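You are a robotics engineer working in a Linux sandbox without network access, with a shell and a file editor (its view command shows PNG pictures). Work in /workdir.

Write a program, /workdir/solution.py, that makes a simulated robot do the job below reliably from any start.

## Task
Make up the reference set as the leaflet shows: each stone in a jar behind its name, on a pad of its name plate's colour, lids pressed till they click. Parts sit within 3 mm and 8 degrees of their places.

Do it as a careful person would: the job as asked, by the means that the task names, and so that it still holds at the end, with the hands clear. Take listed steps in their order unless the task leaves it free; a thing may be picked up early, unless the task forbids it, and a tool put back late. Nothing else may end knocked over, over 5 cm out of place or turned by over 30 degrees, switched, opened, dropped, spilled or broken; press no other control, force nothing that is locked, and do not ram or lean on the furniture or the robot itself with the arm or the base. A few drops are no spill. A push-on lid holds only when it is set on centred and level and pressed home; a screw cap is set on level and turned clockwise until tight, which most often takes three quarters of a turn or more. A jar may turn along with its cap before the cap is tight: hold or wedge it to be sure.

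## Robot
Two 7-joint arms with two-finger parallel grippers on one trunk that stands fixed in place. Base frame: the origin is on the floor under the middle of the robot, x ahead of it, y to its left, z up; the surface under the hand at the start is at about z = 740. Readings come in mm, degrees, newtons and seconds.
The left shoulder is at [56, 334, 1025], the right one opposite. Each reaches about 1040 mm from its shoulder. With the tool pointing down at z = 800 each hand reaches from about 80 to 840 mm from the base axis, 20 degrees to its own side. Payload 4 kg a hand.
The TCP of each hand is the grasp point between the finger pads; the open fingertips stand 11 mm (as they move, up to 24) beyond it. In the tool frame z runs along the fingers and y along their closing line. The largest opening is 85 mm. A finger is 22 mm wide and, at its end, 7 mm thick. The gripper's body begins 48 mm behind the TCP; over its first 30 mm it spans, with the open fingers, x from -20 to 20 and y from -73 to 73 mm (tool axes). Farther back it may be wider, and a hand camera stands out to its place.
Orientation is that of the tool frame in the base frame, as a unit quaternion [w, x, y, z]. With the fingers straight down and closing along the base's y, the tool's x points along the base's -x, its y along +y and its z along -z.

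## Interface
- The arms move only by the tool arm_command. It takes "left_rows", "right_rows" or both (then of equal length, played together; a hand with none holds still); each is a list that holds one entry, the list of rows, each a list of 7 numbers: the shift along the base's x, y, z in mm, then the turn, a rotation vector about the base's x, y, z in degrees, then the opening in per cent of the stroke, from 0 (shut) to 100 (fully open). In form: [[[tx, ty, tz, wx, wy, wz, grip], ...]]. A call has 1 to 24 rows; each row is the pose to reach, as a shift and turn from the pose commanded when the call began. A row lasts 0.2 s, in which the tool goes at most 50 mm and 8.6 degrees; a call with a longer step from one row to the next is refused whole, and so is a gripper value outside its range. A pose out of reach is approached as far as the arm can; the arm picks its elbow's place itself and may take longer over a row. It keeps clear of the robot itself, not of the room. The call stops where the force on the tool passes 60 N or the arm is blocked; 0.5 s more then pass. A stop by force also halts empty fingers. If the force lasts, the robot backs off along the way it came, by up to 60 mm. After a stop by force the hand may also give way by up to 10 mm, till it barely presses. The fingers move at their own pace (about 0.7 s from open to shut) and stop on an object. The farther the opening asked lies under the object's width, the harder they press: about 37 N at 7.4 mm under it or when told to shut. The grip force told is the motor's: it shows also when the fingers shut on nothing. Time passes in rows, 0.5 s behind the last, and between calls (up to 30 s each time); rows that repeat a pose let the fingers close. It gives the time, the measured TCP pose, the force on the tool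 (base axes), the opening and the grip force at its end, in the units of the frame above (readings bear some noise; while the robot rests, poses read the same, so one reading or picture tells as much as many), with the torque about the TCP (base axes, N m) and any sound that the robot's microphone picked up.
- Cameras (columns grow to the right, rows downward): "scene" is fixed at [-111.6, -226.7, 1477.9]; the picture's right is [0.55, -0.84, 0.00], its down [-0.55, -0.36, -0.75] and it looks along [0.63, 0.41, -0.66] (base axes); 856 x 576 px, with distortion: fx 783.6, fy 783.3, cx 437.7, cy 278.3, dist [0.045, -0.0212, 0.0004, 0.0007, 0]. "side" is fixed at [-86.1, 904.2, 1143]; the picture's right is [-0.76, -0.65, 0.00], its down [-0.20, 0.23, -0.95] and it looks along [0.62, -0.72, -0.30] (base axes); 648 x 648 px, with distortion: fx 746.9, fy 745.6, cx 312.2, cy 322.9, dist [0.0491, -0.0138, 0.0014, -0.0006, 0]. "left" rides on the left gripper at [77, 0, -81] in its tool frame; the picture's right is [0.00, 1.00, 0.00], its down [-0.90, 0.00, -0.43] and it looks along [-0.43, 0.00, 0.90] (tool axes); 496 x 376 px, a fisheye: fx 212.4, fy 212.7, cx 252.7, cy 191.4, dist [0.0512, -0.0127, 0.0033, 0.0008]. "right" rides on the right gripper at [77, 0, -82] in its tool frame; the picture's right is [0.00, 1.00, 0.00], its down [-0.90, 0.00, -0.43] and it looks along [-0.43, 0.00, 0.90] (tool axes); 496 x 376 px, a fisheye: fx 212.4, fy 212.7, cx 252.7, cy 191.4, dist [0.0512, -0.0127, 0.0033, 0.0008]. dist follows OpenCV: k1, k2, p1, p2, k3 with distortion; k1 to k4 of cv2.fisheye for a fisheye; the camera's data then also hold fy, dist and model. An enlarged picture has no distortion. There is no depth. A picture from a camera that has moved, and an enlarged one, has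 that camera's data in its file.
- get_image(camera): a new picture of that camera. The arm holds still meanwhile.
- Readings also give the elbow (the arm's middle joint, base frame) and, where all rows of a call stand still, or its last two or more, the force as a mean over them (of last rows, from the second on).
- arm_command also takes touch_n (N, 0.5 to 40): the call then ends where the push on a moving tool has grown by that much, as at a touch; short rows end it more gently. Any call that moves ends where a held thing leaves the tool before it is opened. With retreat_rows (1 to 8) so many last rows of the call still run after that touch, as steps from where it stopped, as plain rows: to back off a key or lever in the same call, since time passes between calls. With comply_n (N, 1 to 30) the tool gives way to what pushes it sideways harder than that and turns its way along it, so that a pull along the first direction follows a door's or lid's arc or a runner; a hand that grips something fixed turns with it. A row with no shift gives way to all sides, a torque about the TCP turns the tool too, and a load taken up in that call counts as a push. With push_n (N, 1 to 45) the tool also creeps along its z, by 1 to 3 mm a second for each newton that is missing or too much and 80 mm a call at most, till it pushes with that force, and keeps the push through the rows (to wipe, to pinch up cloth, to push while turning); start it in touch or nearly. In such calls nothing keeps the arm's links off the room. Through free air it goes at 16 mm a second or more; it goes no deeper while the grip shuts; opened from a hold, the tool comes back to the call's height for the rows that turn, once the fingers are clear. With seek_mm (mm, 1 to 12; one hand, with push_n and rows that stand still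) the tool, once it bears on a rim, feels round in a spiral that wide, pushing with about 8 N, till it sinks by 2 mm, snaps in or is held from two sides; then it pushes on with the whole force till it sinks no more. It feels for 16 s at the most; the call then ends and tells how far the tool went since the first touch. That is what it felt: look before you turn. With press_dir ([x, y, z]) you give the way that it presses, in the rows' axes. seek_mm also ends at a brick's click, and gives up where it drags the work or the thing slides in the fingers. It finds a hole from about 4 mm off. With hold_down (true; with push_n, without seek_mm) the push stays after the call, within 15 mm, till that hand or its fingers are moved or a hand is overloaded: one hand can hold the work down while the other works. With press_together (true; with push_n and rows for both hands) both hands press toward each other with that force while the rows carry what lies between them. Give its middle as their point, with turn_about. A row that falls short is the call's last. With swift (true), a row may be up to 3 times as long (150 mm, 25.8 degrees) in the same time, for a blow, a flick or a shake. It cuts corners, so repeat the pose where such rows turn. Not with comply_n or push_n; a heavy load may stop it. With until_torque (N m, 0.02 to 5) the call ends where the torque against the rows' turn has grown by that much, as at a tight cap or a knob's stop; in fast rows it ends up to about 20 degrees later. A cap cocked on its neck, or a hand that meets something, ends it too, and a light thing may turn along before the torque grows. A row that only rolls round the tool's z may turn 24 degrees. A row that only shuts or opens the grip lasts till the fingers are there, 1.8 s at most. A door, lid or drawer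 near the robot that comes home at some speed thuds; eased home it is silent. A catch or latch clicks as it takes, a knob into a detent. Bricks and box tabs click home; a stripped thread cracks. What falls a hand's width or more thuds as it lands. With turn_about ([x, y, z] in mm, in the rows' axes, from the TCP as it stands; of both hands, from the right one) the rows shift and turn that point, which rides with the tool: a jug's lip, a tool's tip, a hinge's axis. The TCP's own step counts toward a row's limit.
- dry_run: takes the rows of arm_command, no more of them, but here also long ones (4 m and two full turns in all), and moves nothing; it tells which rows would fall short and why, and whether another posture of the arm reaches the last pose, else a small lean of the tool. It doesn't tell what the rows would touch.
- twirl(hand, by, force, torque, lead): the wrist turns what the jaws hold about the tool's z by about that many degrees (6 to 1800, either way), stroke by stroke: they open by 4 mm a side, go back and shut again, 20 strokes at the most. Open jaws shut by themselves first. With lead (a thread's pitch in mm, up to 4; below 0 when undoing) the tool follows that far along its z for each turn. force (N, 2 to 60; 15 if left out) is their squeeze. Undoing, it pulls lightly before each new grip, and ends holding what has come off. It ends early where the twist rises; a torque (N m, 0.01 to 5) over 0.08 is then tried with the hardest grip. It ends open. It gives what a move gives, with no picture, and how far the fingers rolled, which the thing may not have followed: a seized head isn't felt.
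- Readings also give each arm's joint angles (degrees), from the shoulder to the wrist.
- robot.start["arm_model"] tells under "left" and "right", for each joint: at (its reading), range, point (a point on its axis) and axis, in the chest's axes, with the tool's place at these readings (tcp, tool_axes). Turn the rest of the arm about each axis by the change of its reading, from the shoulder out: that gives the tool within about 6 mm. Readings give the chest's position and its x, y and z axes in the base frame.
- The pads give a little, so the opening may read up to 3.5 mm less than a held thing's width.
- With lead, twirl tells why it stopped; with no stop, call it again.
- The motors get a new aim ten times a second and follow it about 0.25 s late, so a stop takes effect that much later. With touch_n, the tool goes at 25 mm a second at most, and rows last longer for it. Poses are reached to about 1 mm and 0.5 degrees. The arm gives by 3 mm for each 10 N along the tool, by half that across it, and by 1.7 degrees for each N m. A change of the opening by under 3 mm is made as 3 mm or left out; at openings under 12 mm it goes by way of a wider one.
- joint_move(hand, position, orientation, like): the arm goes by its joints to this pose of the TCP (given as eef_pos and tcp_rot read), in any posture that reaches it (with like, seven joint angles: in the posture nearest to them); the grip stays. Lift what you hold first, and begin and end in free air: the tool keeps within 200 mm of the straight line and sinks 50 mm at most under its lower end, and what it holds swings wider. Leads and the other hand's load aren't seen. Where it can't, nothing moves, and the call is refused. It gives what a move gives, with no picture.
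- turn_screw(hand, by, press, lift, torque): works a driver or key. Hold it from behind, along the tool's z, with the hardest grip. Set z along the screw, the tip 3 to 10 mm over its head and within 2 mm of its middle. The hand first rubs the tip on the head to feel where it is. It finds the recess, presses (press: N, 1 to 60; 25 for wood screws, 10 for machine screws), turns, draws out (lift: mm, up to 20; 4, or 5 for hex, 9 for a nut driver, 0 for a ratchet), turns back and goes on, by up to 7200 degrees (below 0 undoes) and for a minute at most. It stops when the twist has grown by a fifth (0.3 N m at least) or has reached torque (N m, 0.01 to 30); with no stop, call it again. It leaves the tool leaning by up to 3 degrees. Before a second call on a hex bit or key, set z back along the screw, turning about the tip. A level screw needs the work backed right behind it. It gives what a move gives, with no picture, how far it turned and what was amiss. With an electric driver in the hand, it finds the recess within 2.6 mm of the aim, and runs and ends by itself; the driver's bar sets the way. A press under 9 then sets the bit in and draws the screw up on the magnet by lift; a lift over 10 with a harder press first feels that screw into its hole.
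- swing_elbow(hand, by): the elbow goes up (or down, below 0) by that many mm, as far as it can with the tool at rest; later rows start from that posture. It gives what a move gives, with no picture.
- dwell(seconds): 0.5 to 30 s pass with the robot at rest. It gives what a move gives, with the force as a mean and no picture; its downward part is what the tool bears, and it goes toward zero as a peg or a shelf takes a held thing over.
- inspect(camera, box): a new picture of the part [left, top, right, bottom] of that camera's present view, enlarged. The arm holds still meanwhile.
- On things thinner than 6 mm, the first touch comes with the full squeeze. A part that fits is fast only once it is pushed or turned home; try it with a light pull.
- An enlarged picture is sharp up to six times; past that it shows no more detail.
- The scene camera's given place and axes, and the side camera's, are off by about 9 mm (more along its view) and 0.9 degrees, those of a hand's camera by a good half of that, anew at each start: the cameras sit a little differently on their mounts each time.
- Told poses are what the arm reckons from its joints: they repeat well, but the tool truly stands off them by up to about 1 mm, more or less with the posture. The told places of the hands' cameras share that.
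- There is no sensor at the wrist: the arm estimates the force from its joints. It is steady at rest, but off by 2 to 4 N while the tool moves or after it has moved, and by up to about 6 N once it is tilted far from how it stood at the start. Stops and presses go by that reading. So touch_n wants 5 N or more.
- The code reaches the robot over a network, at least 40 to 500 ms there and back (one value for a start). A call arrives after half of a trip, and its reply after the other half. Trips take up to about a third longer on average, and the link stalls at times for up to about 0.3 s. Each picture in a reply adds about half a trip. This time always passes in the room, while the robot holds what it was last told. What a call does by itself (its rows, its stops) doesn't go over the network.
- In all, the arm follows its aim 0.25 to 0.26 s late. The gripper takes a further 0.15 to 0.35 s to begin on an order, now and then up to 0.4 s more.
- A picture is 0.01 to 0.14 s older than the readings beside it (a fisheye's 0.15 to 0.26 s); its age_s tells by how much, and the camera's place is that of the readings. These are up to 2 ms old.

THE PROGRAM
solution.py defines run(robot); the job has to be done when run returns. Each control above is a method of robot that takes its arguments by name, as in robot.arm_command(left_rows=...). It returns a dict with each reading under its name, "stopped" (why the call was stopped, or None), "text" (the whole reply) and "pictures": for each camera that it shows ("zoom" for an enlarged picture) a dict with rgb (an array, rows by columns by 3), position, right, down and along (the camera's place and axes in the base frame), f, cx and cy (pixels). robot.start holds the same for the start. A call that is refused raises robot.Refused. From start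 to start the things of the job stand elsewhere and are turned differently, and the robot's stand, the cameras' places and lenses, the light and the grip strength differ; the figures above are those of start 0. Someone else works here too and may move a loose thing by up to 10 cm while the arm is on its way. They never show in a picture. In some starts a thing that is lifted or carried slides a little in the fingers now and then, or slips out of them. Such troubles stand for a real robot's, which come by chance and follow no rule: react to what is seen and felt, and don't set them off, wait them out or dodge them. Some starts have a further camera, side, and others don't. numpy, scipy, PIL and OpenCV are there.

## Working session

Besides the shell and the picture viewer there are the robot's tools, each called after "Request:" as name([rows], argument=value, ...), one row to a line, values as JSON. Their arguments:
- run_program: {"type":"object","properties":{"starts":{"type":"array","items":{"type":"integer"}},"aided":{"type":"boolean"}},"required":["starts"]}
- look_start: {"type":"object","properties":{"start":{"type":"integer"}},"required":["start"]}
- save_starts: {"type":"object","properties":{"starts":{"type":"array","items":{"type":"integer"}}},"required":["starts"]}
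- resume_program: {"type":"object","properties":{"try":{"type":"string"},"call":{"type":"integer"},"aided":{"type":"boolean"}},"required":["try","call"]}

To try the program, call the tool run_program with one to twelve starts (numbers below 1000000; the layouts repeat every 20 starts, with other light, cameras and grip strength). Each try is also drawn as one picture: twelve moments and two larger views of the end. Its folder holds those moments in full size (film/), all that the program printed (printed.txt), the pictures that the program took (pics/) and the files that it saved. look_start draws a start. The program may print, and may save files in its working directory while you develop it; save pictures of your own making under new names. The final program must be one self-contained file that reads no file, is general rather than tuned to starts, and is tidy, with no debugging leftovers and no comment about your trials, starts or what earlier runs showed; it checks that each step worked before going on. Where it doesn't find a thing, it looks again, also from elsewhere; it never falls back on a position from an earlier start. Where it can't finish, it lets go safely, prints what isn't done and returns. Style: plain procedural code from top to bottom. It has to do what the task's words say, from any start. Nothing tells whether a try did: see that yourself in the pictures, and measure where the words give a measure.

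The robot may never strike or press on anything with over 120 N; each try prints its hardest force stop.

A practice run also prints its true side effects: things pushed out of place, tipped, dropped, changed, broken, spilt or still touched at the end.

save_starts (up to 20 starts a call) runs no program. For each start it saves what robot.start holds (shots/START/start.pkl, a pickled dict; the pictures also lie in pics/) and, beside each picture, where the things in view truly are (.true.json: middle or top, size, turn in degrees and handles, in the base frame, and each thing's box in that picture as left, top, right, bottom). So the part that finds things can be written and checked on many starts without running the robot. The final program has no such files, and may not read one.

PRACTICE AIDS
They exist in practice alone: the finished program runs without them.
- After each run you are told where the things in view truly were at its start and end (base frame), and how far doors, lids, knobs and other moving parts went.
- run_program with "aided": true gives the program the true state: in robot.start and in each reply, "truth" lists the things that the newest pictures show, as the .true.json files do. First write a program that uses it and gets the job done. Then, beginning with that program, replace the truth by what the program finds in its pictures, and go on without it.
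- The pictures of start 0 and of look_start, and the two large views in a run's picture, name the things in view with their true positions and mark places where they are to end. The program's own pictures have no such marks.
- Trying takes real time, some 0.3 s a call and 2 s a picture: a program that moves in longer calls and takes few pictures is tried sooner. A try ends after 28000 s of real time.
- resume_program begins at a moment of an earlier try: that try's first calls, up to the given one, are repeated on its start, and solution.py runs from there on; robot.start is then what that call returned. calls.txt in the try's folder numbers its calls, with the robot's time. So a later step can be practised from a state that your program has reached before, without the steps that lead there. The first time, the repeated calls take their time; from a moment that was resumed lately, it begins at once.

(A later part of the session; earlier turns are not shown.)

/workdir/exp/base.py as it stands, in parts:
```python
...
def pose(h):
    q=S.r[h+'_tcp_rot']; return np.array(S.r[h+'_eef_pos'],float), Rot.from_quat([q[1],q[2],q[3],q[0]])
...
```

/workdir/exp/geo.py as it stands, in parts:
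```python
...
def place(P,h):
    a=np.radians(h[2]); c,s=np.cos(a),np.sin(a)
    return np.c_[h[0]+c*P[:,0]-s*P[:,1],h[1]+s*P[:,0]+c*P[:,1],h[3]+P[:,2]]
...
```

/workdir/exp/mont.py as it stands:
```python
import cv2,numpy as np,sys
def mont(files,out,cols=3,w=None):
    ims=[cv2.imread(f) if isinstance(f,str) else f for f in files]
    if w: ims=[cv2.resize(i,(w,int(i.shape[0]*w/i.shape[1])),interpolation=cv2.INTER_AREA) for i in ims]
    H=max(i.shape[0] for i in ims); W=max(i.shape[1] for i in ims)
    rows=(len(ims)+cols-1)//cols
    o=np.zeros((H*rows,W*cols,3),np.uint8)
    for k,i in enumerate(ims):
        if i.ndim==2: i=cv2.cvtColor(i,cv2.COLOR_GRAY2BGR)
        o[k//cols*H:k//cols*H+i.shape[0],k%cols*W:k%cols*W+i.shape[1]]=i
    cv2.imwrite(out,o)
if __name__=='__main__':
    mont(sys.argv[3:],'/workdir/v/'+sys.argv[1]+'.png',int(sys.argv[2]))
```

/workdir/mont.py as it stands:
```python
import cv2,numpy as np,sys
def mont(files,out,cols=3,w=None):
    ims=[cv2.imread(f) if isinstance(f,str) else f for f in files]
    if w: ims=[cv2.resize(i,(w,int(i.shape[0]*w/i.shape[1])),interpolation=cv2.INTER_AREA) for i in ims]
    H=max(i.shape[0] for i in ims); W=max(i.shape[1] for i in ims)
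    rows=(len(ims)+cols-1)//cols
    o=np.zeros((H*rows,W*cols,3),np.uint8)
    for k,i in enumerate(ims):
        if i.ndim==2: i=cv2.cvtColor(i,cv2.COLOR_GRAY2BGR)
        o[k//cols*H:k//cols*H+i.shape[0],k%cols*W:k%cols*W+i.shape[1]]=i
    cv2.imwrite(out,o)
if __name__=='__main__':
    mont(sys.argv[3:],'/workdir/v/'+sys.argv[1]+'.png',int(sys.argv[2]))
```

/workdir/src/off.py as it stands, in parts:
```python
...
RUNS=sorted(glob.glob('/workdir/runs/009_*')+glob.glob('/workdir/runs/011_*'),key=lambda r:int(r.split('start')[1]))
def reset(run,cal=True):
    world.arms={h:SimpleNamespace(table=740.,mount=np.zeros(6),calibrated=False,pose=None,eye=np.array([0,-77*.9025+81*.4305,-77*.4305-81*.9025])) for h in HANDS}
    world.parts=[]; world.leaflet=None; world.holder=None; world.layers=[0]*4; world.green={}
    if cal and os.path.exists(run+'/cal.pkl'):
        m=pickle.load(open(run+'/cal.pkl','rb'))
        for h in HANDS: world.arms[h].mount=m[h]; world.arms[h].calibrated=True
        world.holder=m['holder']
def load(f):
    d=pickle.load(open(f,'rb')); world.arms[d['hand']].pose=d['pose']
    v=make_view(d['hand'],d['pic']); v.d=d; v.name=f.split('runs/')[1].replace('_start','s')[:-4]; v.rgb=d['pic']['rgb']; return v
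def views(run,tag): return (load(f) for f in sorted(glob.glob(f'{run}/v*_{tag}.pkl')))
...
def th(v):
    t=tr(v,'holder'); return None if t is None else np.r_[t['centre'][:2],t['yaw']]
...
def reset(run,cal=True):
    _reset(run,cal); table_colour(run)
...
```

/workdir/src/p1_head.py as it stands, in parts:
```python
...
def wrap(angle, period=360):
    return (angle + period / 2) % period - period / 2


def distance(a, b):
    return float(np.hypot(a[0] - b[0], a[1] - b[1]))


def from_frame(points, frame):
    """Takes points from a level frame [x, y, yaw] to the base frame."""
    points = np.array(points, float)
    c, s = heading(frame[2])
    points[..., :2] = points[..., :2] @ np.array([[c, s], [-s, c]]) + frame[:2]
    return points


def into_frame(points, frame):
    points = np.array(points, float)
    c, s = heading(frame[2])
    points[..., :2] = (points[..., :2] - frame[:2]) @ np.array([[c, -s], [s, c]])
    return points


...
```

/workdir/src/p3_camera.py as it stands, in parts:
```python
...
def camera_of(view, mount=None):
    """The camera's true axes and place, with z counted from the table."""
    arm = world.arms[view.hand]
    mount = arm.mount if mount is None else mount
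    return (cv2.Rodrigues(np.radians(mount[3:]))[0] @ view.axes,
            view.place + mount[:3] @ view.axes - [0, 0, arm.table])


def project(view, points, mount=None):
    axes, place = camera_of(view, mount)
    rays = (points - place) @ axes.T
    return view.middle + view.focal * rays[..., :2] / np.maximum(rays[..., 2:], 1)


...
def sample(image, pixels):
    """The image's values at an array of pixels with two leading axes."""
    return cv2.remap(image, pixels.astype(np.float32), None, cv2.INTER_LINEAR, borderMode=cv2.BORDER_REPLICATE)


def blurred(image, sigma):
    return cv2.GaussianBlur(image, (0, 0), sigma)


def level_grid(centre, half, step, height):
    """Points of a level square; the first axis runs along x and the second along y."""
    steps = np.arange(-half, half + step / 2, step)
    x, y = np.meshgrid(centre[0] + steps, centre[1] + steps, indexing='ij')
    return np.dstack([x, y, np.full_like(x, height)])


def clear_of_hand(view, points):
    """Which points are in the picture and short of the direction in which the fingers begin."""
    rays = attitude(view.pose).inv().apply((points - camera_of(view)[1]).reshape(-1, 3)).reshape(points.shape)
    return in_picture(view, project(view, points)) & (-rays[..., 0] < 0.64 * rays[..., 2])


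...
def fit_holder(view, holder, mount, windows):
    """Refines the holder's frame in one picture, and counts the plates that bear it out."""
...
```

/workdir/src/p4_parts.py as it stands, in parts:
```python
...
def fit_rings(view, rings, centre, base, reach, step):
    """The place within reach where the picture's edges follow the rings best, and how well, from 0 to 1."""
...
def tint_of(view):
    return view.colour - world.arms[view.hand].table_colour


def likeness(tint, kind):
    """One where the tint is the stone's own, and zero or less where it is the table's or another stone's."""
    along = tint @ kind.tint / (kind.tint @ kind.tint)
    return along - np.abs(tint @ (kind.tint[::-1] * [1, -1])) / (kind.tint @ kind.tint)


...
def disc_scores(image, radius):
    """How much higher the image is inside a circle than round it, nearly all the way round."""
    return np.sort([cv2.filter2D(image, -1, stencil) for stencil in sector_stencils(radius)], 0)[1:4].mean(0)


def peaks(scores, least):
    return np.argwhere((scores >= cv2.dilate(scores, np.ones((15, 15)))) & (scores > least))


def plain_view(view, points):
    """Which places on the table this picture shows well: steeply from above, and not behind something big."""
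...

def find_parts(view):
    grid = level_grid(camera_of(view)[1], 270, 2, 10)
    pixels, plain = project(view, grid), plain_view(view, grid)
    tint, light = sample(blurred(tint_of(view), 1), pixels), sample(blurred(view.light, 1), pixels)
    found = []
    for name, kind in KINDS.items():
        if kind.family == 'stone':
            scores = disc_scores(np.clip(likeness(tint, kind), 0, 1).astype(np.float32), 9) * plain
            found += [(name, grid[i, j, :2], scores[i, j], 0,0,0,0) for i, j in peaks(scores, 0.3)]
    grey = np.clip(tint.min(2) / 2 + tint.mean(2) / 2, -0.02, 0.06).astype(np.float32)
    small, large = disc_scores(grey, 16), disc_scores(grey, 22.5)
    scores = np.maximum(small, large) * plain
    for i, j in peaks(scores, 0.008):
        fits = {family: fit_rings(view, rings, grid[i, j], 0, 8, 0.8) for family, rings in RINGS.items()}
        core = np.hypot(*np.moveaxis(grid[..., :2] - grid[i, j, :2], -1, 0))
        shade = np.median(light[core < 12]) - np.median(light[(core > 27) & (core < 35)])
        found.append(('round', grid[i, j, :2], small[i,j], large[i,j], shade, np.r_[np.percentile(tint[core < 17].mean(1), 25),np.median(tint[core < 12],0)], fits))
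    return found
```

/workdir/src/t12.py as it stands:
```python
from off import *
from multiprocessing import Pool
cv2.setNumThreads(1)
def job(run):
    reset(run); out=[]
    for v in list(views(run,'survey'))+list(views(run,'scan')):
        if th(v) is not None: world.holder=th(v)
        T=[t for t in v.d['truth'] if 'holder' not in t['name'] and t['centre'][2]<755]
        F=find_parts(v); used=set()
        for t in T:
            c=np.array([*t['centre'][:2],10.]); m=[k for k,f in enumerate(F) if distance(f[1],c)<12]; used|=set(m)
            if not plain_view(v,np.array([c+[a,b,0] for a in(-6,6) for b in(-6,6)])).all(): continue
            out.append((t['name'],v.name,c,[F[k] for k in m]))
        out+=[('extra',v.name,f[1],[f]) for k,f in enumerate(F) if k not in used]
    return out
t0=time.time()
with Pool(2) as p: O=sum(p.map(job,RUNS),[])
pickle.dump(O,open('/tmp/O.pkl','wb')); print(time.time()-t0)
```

View /workdir/v/a.png

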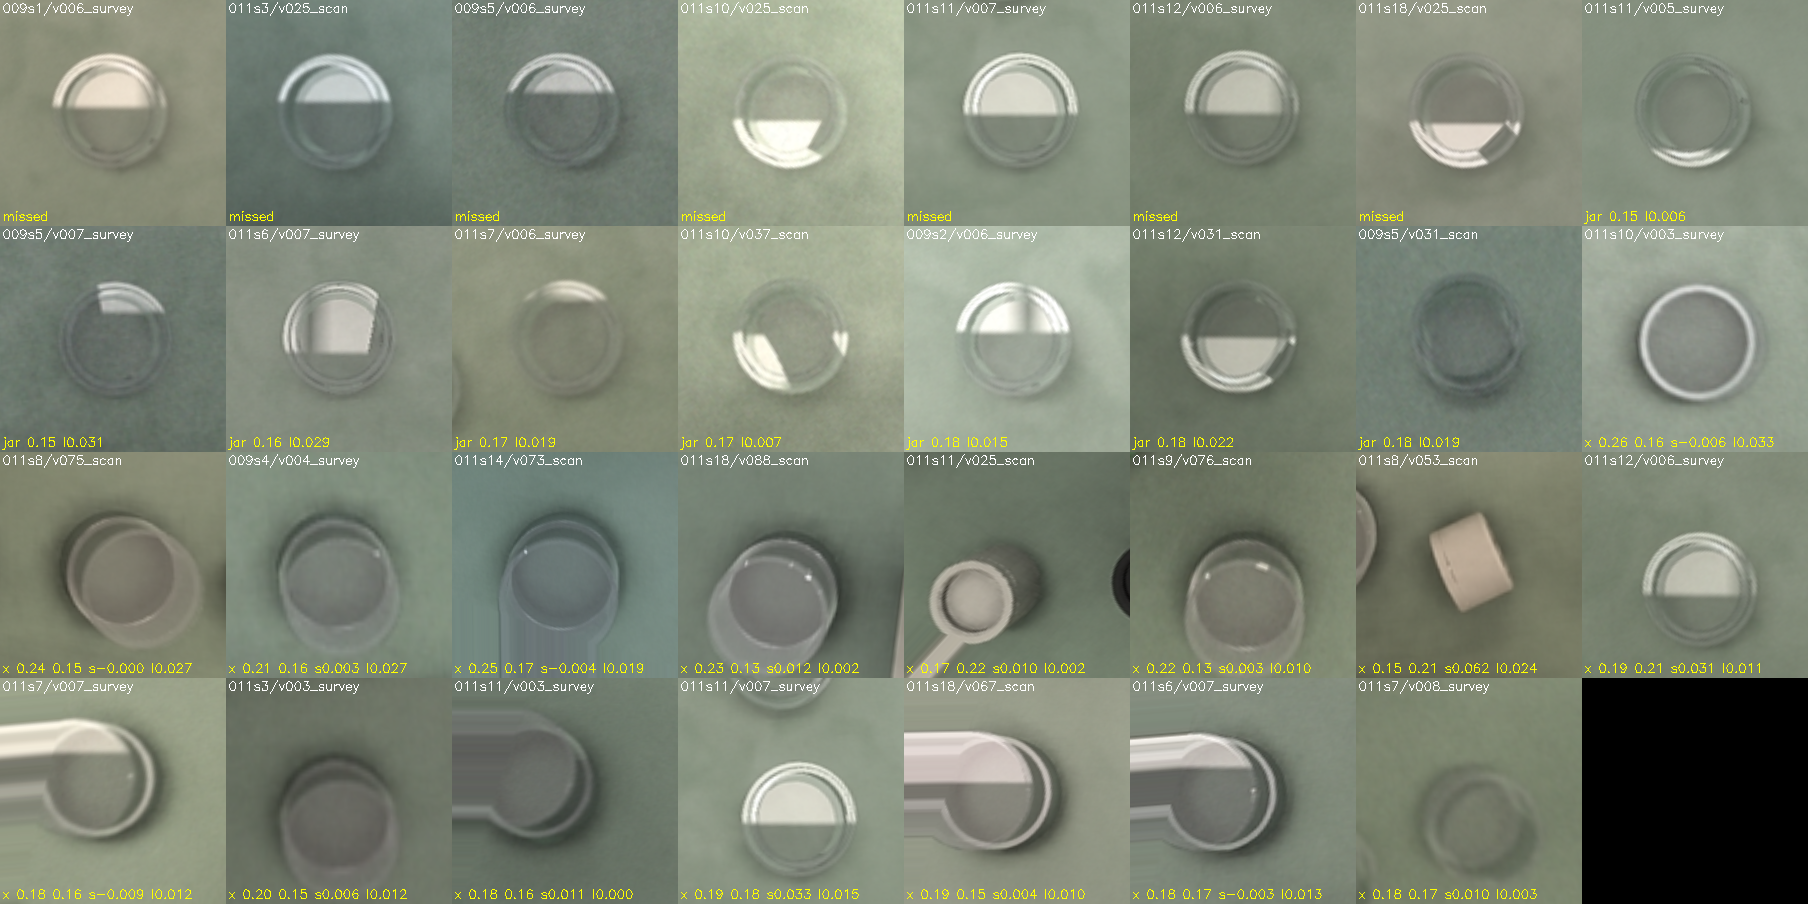

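```bash
cd /workdir/src; python - <<'E'
s=open('p4_parts.py').read()
a=s.index('def find_parts')
s=s[:a]+'''def new_part(kind, place, **more):
    return SimpleNamespace(kind=kind, place=np.array(place[:2]), radius=KINDS[kind].length / 2,
                           top=KINDS[kind].height, **more)


def find_parts(view):
    """The loose parts that a picture of a stretch of table shows well."""
    grid = level_grid(camera_of(view)[1], 270, 2, 10)
    pixels, plain = project(view, grid), plain_view(view, grid)
    tint, light = sample(blurred(tint_of(view), 1), pixels), sample(blurred(view.light, 1), pixels)
    found = []
    for stone in STEPS[2]:
        scores = disc_scores(np.clip(likeness(tint, KINDS[stone]), 0, 1), 9)
        found += [new_part(stone, grid[i, j],dbg=[scores[i,j]]) for i, j in peaks(scores, 0.5)]
    grey = np.clip(tint.min(2) + tint.mean(2), -0.04, 0.07) / 2
    scores = disc_scores(grey, 22.5)
    for i, j in peaks(scores, 0.006):
        away = np.linalg.norm(grid - grid[i, j], axis=2)
        if not plain[i, j] or any(distance(part.place, grid[i, j]) < 22 for part in found):
            continue
        shade = np.median(light[away < 10]) - np.median(light[(away > 27) & (away < 35)])
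        red, blue = np.median(tint[away < 10], 0)
        if shade < -0.55 or red - blue > 0.04:
            found.append(new_part('white pad' if red - blue > 0.04 and shade > -0.55 else 'black pad', grid[i, j],dbg=[scores[i,j],shade,red-blue]))
            continue
        (jar, as_jar), (lid, as_lid) = (fit_rings(view, RINGS[name], grid[i, j], 0, 8, 0.8) for name in ('jar', 'lid'))
        g=np.percentile(tint[away < 17].mean(1), 25)
        found.append(new_part(*(('lid', lid) if as_lid > as_jar + 0.04 else ('jar', jar)),dbg=[scores[i,j],shade,red-blue,as_jar,as_lid,as_lid-as_jar,g]))
    return [part for part in found if plain_view(view, np.r_[part.place, 10])]
'''
s=s.replace("cv2.filter2D(image, -1, stencil)","cv2.filter2D(image.astype(np.float32), -1, stencil)")
open('p4_parts.py','w').write(s)
s=open('t12.py').read()
s=s.replace("distance(f[1],c)","distance(f.place,c)").replace("v.name,f[1],[f]","v.name,f.place,[f]")
s=s.replace("        F=find_parts(v)","        F=find_parts(v)").replace("def job(run):\n    reset(run); out=[]","def job(run):\n    reset(run); out=[]\n    if 'find_leaflet' in globals(): world.leaflet=find_leaflet(list(views(run,'survey')))")
open('t12.py','w').write(s)
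E
cat >> p4_parts.py <<'E'


def find_leaflet(views):
    """The leaflet's frame: the middle of its foot, and the way it leans back. None if it isn't seen whole."""
    grid = level_grid((600, 100), 600, 4, 0)
    paper, table = np.zeros((2, *grid.shape[:2]), bool)
    for view in views:
        pixels, seen = project(view, grid), clear_of_hand(view, grid)
        red, blue = sample(blurred(tint_of(view), 1.5), pixels).transpose(2, 0, 1)
        light = sample(view.light, pixels)
        bare = seen & (np.abs(red) < 0.04) & (np.abs(blue) < 0.04)
        table |= bare
        paper |= seen & (red > 0.07) & (red - blue > 0.03) & (light > np.median(light[bare]) - 0.5)
    sheet = cv2.morphologyEx((paper & ~table).astype(np.uint8), cv2.MORPH_OPEN, np.ones((2, 2)))
    _, labels, stats, _ = cv2.connectedComponentsWithStats(sheet)
    if len(stats) < 2:
        return None
    points = grid[labels == 1 + stats[1:, cv2.CC_STAT_AREA].argmax()]
    world.dbg=(paper,table,labels == 1 + stats[1:, cv2.CC_STAT_AREA].argmax())
    feet = []
    for yaw in np.arange(-60, 60, 0.5):
        back, along, _ = into_frame(points, [0, 0, yaw]).T
        front = np.percentile(back, 0.3)
        foot = along[back < front + 12]
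        feet.append((len(foot), np.ptp(foot), *from_frame([front, (foot.min() + foot.max()) / 2], [0, 0, yaw]), yaw))
    world.dbg2=max(feet)
    return np.array(max(feet)[2:]) if abs(max(feet)[1] - LEAFLET_WIDTH) < 45 else None
E
cat > t15.py <<'E'
from off import *
ims=[]
for run in RUNS:
    reset(run); V=list(views(run,'survey')); a=find_leaflet(V); d=world.dbg2; 
    for h in HANDS: world.arms[h].mount=np.zeros(6)
    b=find_leaflet(V); print(run[-7:],np.array(d),np.array(world.dbg2))
    ims.append((np.dstack(world.dbg)*200).astype(np.uint8)[::-1,::-1].copy())
mont(ims,'../v/a.png',6,301)
E
export OMP_NUM_THREADS=1 OPENBLAS_NUM_THREADS=1; python t15.py
```

```text
_start1 [314.   415.69 782.22 226.66  -6.5 ] [309.   412.34 789.83 225.08  -7.5 ]
_start2 [320.   414.24 724.48  77.19  -9.  ] [319.   424.85 724.25  75.16  -8.5 ]
_start3 [317.   420.68 788.52 306.39  -3.  ] [307.   420.47 783.09 306.48  -2.5 ]
_start4 [317.   414.18 752.05 242.47  -4.5 ] [314.   413.23 751.18 238.62  -4.  ]
_start5 [314.   413.19 747.99 202.49  -3.5 ] [321.   417.18 748.73 200.44  -3.5 ]
_start6 [323.   416.09 714.45  92.07  -0.5 ] [327.   424.05 706.46  87.92   0.5 ]
_start7 [321.   417.1  717.45 143.66   3.  ] [306.   412.69 716.12 145.59   3.  ]
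_start8 [315.   415.2  724.03  95.77 -12.5 ] [250.   422.01 719.31 101.67 -14.  ]
_start9 [319.   413.55 687.68 138.5   -4.5 ] [258.   415.24 692.14 130.67  -6.5 ]
start10 [327.   419.21 710.38 216.87  -6.5 ] [324.   415.69 708.55 214.85  -6.5 ]
start11 [317.   412.9  704.26 166.3   -3.  ] [310.   408.66 707.92 164.18  -2.5 ]
start12 [315.   415.18 740.69 234.56  -6.  ] [318.   422.72 743.26 234.92  -6.  ]
start13 [323.   412.09 686.6  145.94   0.5 ] [300.   408.05 687.55 151.93   0.5 ]
start14 [319.   417.45 720.24 -10.81   8.  ] [325.   424.24 722.56 -14.98   7.5 ]
start16 [313.   417.22 757.96  35.3    4.  ] [221.   424.64 756.55  35.67   2.5 ]
start18 [316.   416.3  738.19  83.66   2.  ] [312.   412.17 744.18  81.66   2.  ]
```

View /workdir/v/a.png

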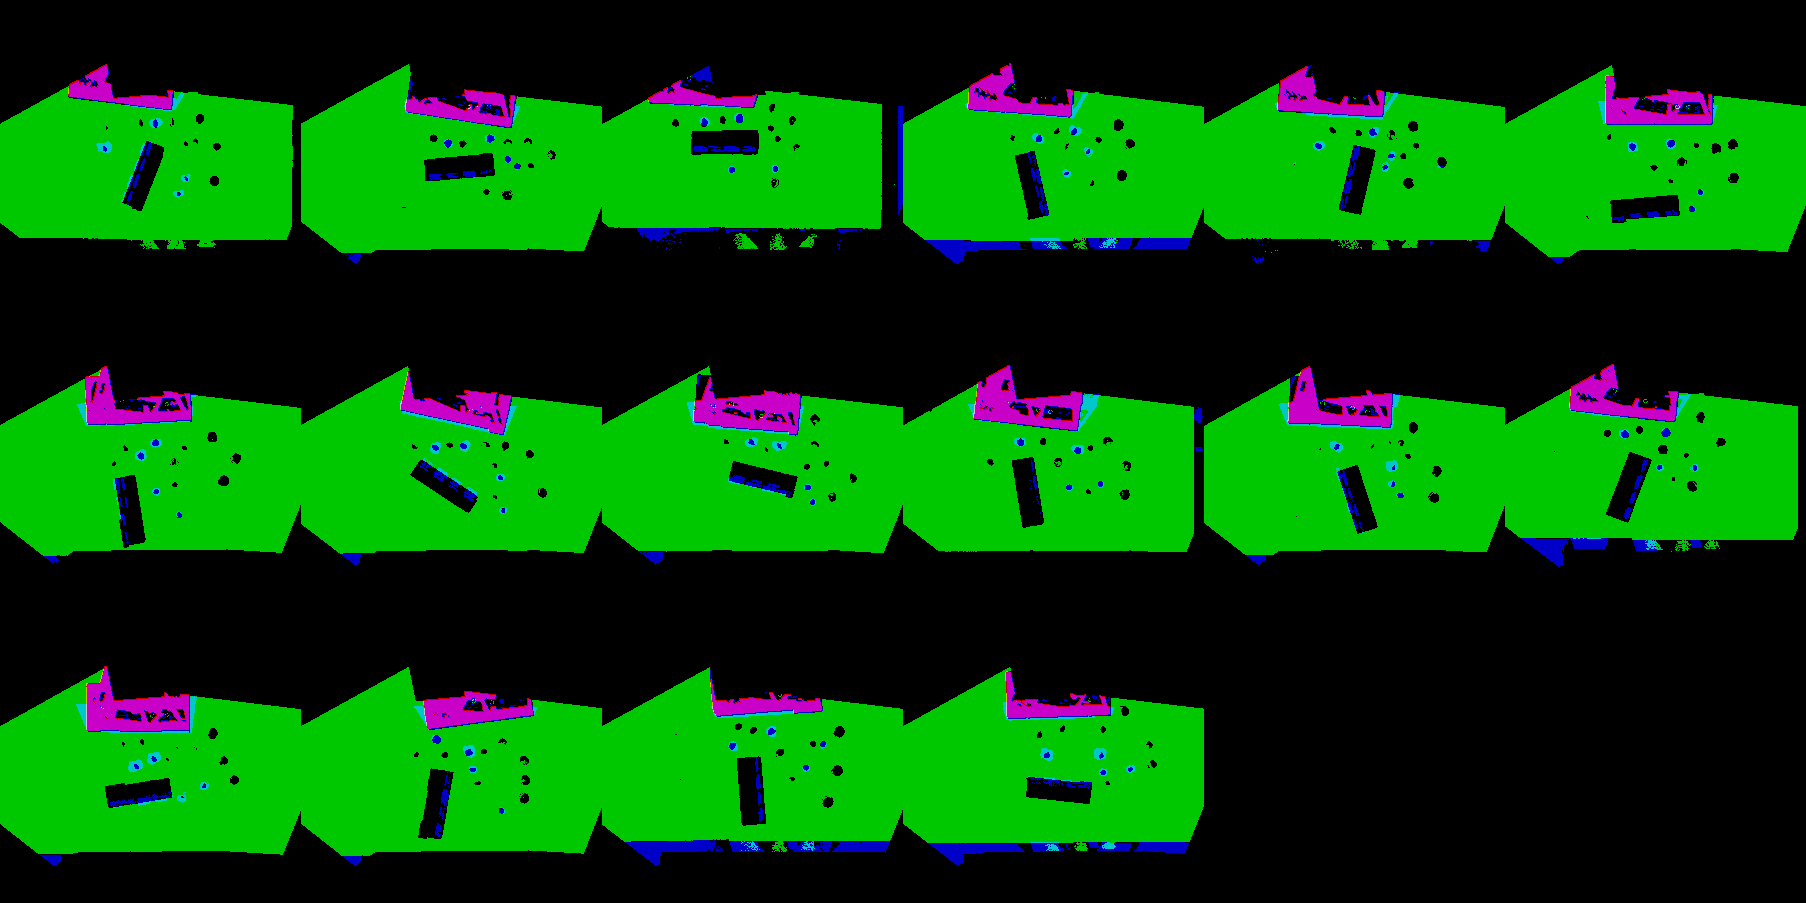

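```bash
cd /workdir/src; python - <<'E'
s=open('p4_parts.py').read()
a=s.index('def find_leaflet')
s=s[:a]+'''def map_table(views):
    """Where the pictures show bare table, and where paper with no table seen past it, on TABLE_GRID."""
    paper, table = np.zeros((2, *TABLE_GRID.shape[:2]), bool)
    for view in views:
        pixels, seen = project(view, TABLE_GRID), clear_of_hand(view, TABLE_GRID)
        red, blue = sample(blurred(tint_of(view), 1.5), pixels).transpose(2, 0, 1)
        light = sample(view.light, pixels)
        table |= seen & (np.abs(red) < 0.04) & (np.abs(blue) < 0.04)
        paper |= seen & (red > 0.07) & (red - blue > 0.03) & (light > np.median(light[seen]) - 0.5)
    return table, paper & ~table


def find_leaflet(views):
    """The leaflet's frame: the middle of its foot, and the way it leans back. None if it isn't seen whole."""
    table, paper = map_table(views)
    _, labels, stats, _ = cv2.connectedComponentsWithStats(paper.astype(np.uint8))
    for label in 1 + np.flatnonzero(stats[1:, cv2.CC_STAT_AREA] > 300):
        feet = []
        for yaw in np.arange(-60, 60, 0.5):
            back, along, _ = into_frame(TABLE_GRID[labels == label], [0, 0, yaw]).T
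            front = np.percentile(back, 0.3)
            foot = along[back < front + 12]
            feet.append((len(foot), np.ptp(foot), *from_frame([front, foot.min() + np.ptp(foot) / 2], [0, 0, yaw]), yaw))
        _, width, *frame = max(feet)
        back, along, _ = into_frame(TABLE_GRID, frame).transpose(2, 0, 1)
        before = (np.abs(back + 20) < 10) & (np.abs(along) < width / 2)
        if abs(width - LEAFLET_WIDTH) < 45 and table[before].mean() > 0.5:
            return np.array(frame)
    return None
TABLE_GRID = level_grid((600, 100), 700, 4, 0)
'''
open('p4_parts.py','w').write(s)
E
cat > t13.py <<'E'
from off import *
from collections import Counter
O=pickle.load(open('/tmp/O.pkl','rb'))
P=lambda a:np.percentile(a,[0,2,50,98,100])
np.set_printoptions(precision=3)
for n in sorted({o[0] for o in O}):
    A=[o for o in O if o[0]==n]; print('##',n,len(A),'missed',[o[1] for o in A if not o[3]][:5],Counter(tuple(f.kind for f in o[3]) for o in A),'err',P([distance(o[3][0].place,o[2]) for o in A if o[3]]))
    for k in {o[3][0].kind for o in A if o[3]}:
        D=np.array([o[3][0].dbg for o in A if o[3] and o[3][0].kind==k]); print('  ',k,*[np.percentile(d,[0,2,50,100]) for d in D.T])
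E
export OMP_NUM_THREADS=1 OPENBLAS_NUM_THREADS=1; python t12.py; python t13.py
```

```text
66.33065462112427
## agate stone 108 missed [] Counter({('agate',): 108}) err [0.281 0.295 1.644 4.29  4.609]
   agate [0.796 0.8   0.872 0.937]
## amber stone 97 missed [] Counter({('amber',): 97}) err [0.473 0.518 2.205 4.485 5.458]
   amber [0.744 0.754 0.856 0.905]
## extra 143 missed [] Counter({('lid',): 109, ('jar',): 28, ('white pad',): 6}) err [0. 0. 0. 0. 0.]
   jar [0.006 0.006 0.008 0.033] [-0.118 -0.11   0.015  0.079] [-0.012 -0.012 -0.003  0.011] [0.023 0.029 0.098 0.291] [0.043 0.046 0.108 0.325] [-0.017 -0.009  0.023  0.038] [0.001 0.004 0.029 0.074]
   lid [0.006 0.008 0.031 0.047] [-0.109 -0.09  -0.018  0.467] [-0.015 -0.013 -0.006  0.019] [0.046 0.103 0.228 0.31 ] [0.089 0.183 0.323 0.446] [0.04  0.042 0.089 0.223] [0.017 0.022 0.043 0.069]
   white pad [0.008 0.008 0.021 0.034] [-0.149 -0.137  0.41   0.439] [0.055 0.055 0.06  0.064]
## gem jar 305 missed ['011s3/v006_survey'] Counter({('jar',): 300, ('lid',): 4, (): 1}) err [0.043 0.163 0.995 4.534 8.304]
   jar [0.006 0.007 0.021 0.034] [-0.1   -0.088 -0.046  0.55 ] [-0.043 -0.012 -0.001  0.026] [0.156 0.185 0.253 0.371] [0.163 0.177 0.225 0.296] [-0.107 -0.095 -0.031  0.04 ] [0.01  0.012 0.022 0.066]
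   lid [0.017 0.017 0.02  0.031] [-0.072 -0.069  0.007  0.473] [-0.004 -0.004  0.001  0.008] [0.169 0.17  0.196 0.201] [0.232 0.232 0.24  0.249] [0.042 0.042 0.046 0.063] [0.023 0.023 0.03  0.041]
## jade stone 72 missed [] Counter({('jade',): 72}) err [0.479 0.521 2.219 4.539 4.61 ]
   jade [0.766 0.814 0.883 0.944]
## jar lid 271 missed [] Counter({('lid',): 252, ('jar',): 19}) err [0.103 0.2   0.778 5.102 6.206]
   jar [0.02  0.021 0.03  0.037] [-0.087 -0.085 -0.059  0.081] [-0.011 -0.011 -0.008 -0.004] [0.196 0.199 0.267 0.296] [0.23  0.233 0.3   0.324] [0.012 0.013 0.032 0.04 ] [0.035 0.035 0.043 0.056]
   lid [0.013 0.02  0.036 0.049] [-0.102 -0.086  0.028  0.657] [-0.031 -0.014 -0.006  0.024] [0.155 0.173 0.217 0.32 ] [0.247 0.262 0.329 0.463] [0.041 0.047 0.106 0.237] [0.029 0.036 0.046 0.082]
## jar pad 286 missed [] Counter({('black pad',): 160, ('white pad',): 126}) err [0.639 1.338 3.488 6.815 9.002]
   black pad [0.013 0.016 0.028 0.035] [-1.124 -1.101 -0.978 -0.892] [-0.007 -0.004  0.008  0.022]
   white pad [0.016 0.018 0.028 0.037] [0.141 0.2   0.316 0.457] [0.049 0.055 0.064 0.073]
## lapis stone 98 missed [] Counter({('lapis',): 98}) err [0.137 0.31  1.774 4.076 5.282]
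   lapis [0.773 0.781 0.867 0.927]
```

```bash
cd /workdir/src; cat > t16.py <<'E'
from off import *
from collections import Counter
C=Counter(); E=[]; T=[]
for run in RUNS:
    reset(run); m=pickle.load(open(run+'/cal.pkl','rb'))
    for v in views(run,'holder'):
        h0=m['holder_'+v.hand]
        if distance(th(v),h0)>3: continue
        f=fit_holder(v,h0+[2,-2,.5],world.arms[v.hand].mount,(4,2,1)); C[f.plates]+=1
        s=[SLOT_X[v.d['slot']],POCKET_Y]; e=from_frame(s,f.holder)-from_frame(s,h0); E.append([*e,f.holder[2]-h0[2]])
        if f.plates<2 or np.abs(e).max()>1.2: print(v.name,f.plates,e,v.d['slot'],wrap(v.pose[3]-h0[2]).round(),np.bincount(f.match.groups))
    v=next(views(run,'cal')); g=from_frame(level_grid((0,30),10,1,25),world.holder); T.append(np.median(sample(tint_of(v),project(v,g)).reshape(-1,2),0))
print(C,np.std(E,0),np.abs(E).max(0),np.min(T,0),np.max(T,0))
E
export OMP_NUM_THREADS=1 OPENBLAS_NUM_THREADS=1; python t16.py; cd ../runs; grep -h " press " 011_start{7,9,12,14}/log.txt | cut -c1-170 | head -24; grep -h "lower short" 011_*/log.txt | awk '{print $4}' | sort -n | uniq -c | awk '{printf "%s:%s ",$2,$1}'
```

```text
009s1/v070_holder 1 [ 0.3  -1.05] 3 -140.0 [ 0  5 50 42 65]
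009s1/v076_holder 1 [0.24 0.21] 0 -0.0 [70 27 10  0 99]
009s1/v100_holder 1 [-0.27 -0.12] 0 0.0 [ 70  21  48   0 101]
009s2/v076_holder 1 [-0.5  -0.63] 0 0.0 [70 17 28  0 98]
009s2/v094_holder 1 [-0.18  0.45] 3 180.0 [ 0  6 28 70 95]
011s3/v094_holder 1 [-0.33 -0.11] 3 -180.0 [ 0 15 17 70 95]
009s4/v076_holder 1 [ 0.55 -1.13] 0 0.0 [ 70  34  19   0 128]
009s4/v094_holder 1 [-0.84  0.54] 3 -179.0 [  0   7  36  70 120]
009s5/v052_holder 1 [0.24 0.62] 0 -130.0 [ 29  70  17   0 103]
009s5/v058_holder 1 [0.02 0.41] 1 -130.0 [ 33  42  70  15 145]
009s5/v064_holder 1 [-0.13 -0.14] 2 -130.0 [ 24  27  30  70 216]
011s6/v097_holder 1 [0.75 0.22] 3 -180.0 [ 0  8 19 70 98]
011s7/v073_holder 1 [0.05 0.06] 3 170.0 [  0   2  26  70 123]
011s8/v046_holder 1 [0.34 0.2 ] 3 160.0 [  0   7  26  70 135]
011s8/v072_holder 1 [-0.03  0.03] 3 -50.0 [ 0 14 70 31 89]
011s10/v052_holder 1 [ 0.28 -0.1 ] 0 10.0 [ 70  33  19   0 151]
011s10/v076_holder 1 [ 0.55 -0.43] 0 0.0 [ 70  23  14   4 108]
011s10/v094_holder 1 [-0.61 -0.08] 3 180.0 [ 0 13 27 70 92]
011s11/v094_holder 1 [ 0.39 -0.46] 3 -180.0 [  0   0  29  70 105]
011s12/v028_holder 3 [-0.6  -1.32] 0 -99.0 [ 55  64  48   0 127]
011s12/v052_holder 1 [-0.39 -1.17] 0 -129.0 [ 33  70  26   0 106]
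011s12/v097_holder 1 [-0.37 -0.07] 3 -179.0 [ 0  8 23 70 94]
011s13/v094_holder 1 [1.   0.49] 3 -179.0 [  0   2  30  70 101]
011s14/v094_holder 1 [-0.16 -0.01] 3 180.0 [ 0 10 29 70 96]
011s16/v052_holder 1 [-0.03 -0.47] 0 -140.0 [36 70  0  0 87]
011s18/v073_holder 1 [ 0.31 -0.1 ] 3 -90.0 [  0  26  61   7 107]
011s18/v079_holder 1 [0.36 0.36] 0 1.0 [70 23 15  0 91]
Counter({np.int64(2): 120, np.int64(3): 61, np.int64(4): 30, np.int64(1): 26}) [0.37 0.42 0.08] [1.08 1.32 0.63] [0.02 0.14] [0.04 0.16]
503.4 press 20 56.3 54.6 [-3.3, 3.1, 20.1] ['heard: snap']
552.3 press 20 56.3 55.3 [-4.1, -3.7, 20.9] []
554.2 press 30 56.3 54.1 [-5.6, -7.2, 30.3] ['heard: snap']
596.0 press 20 56.3 54.2 [-3.4, -4.1, 19.2] ['heard: snap']
424.1 press 20 55.6 54.1 [-4.0, -1.7, 19.5] ['heard: snap']
463.6 press 20 57.1 55.2 [-5.5, -7.3, 19.6] ['heard: snap']
497.1 press 20 56.8 55.1 [-1.6, -4.4, 19.6] ['heard: snap']
524.5 press 20 56.2 54.5 [-2.7, 0.9, 20.0] ['heard: snap']
574.7 press 20 56.4 54.7 [-3.8, -5.3, 19.6] ['heard: snap']
617.6 press 20 56.3 54.8 [-4.3, -5.9, 19.4] ['heard: snap']
491.2 press 20 56.2 54.6 [-2.7, 0.5, 18.6] ['heard: snap']
531.6 press 20 56.2 54.6 [-3.1, 1.7, 20.8] ['heard: snap']
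572.9 press 20 56.3 55.6 [-5.6, 2.8, 20.3] []
574.8 press 30 56.3 54.3 [-7.6, 3.7, 29.7] ['heard: snap']
-0.7:1 -0.4:4 -0.3:3 -0.2:10 -0.1:5 -0.0:7 0.1:6 0.2:8 0.3:18 0.4:9 0.5:9 0.6:7 0.7:1 0.8:2 0.9:1 1.0:2 1.2:2 1.3:1 1.4:1 1.6:3 1.8:2 1.9:5 2.0:2 2.1:8 2.2:12 2.3:13 2.4:14 2.5:5 2.6:5 2.7:3 2.8:3 2.9:2 3.1:1 6.1:1 8.4:1 
```

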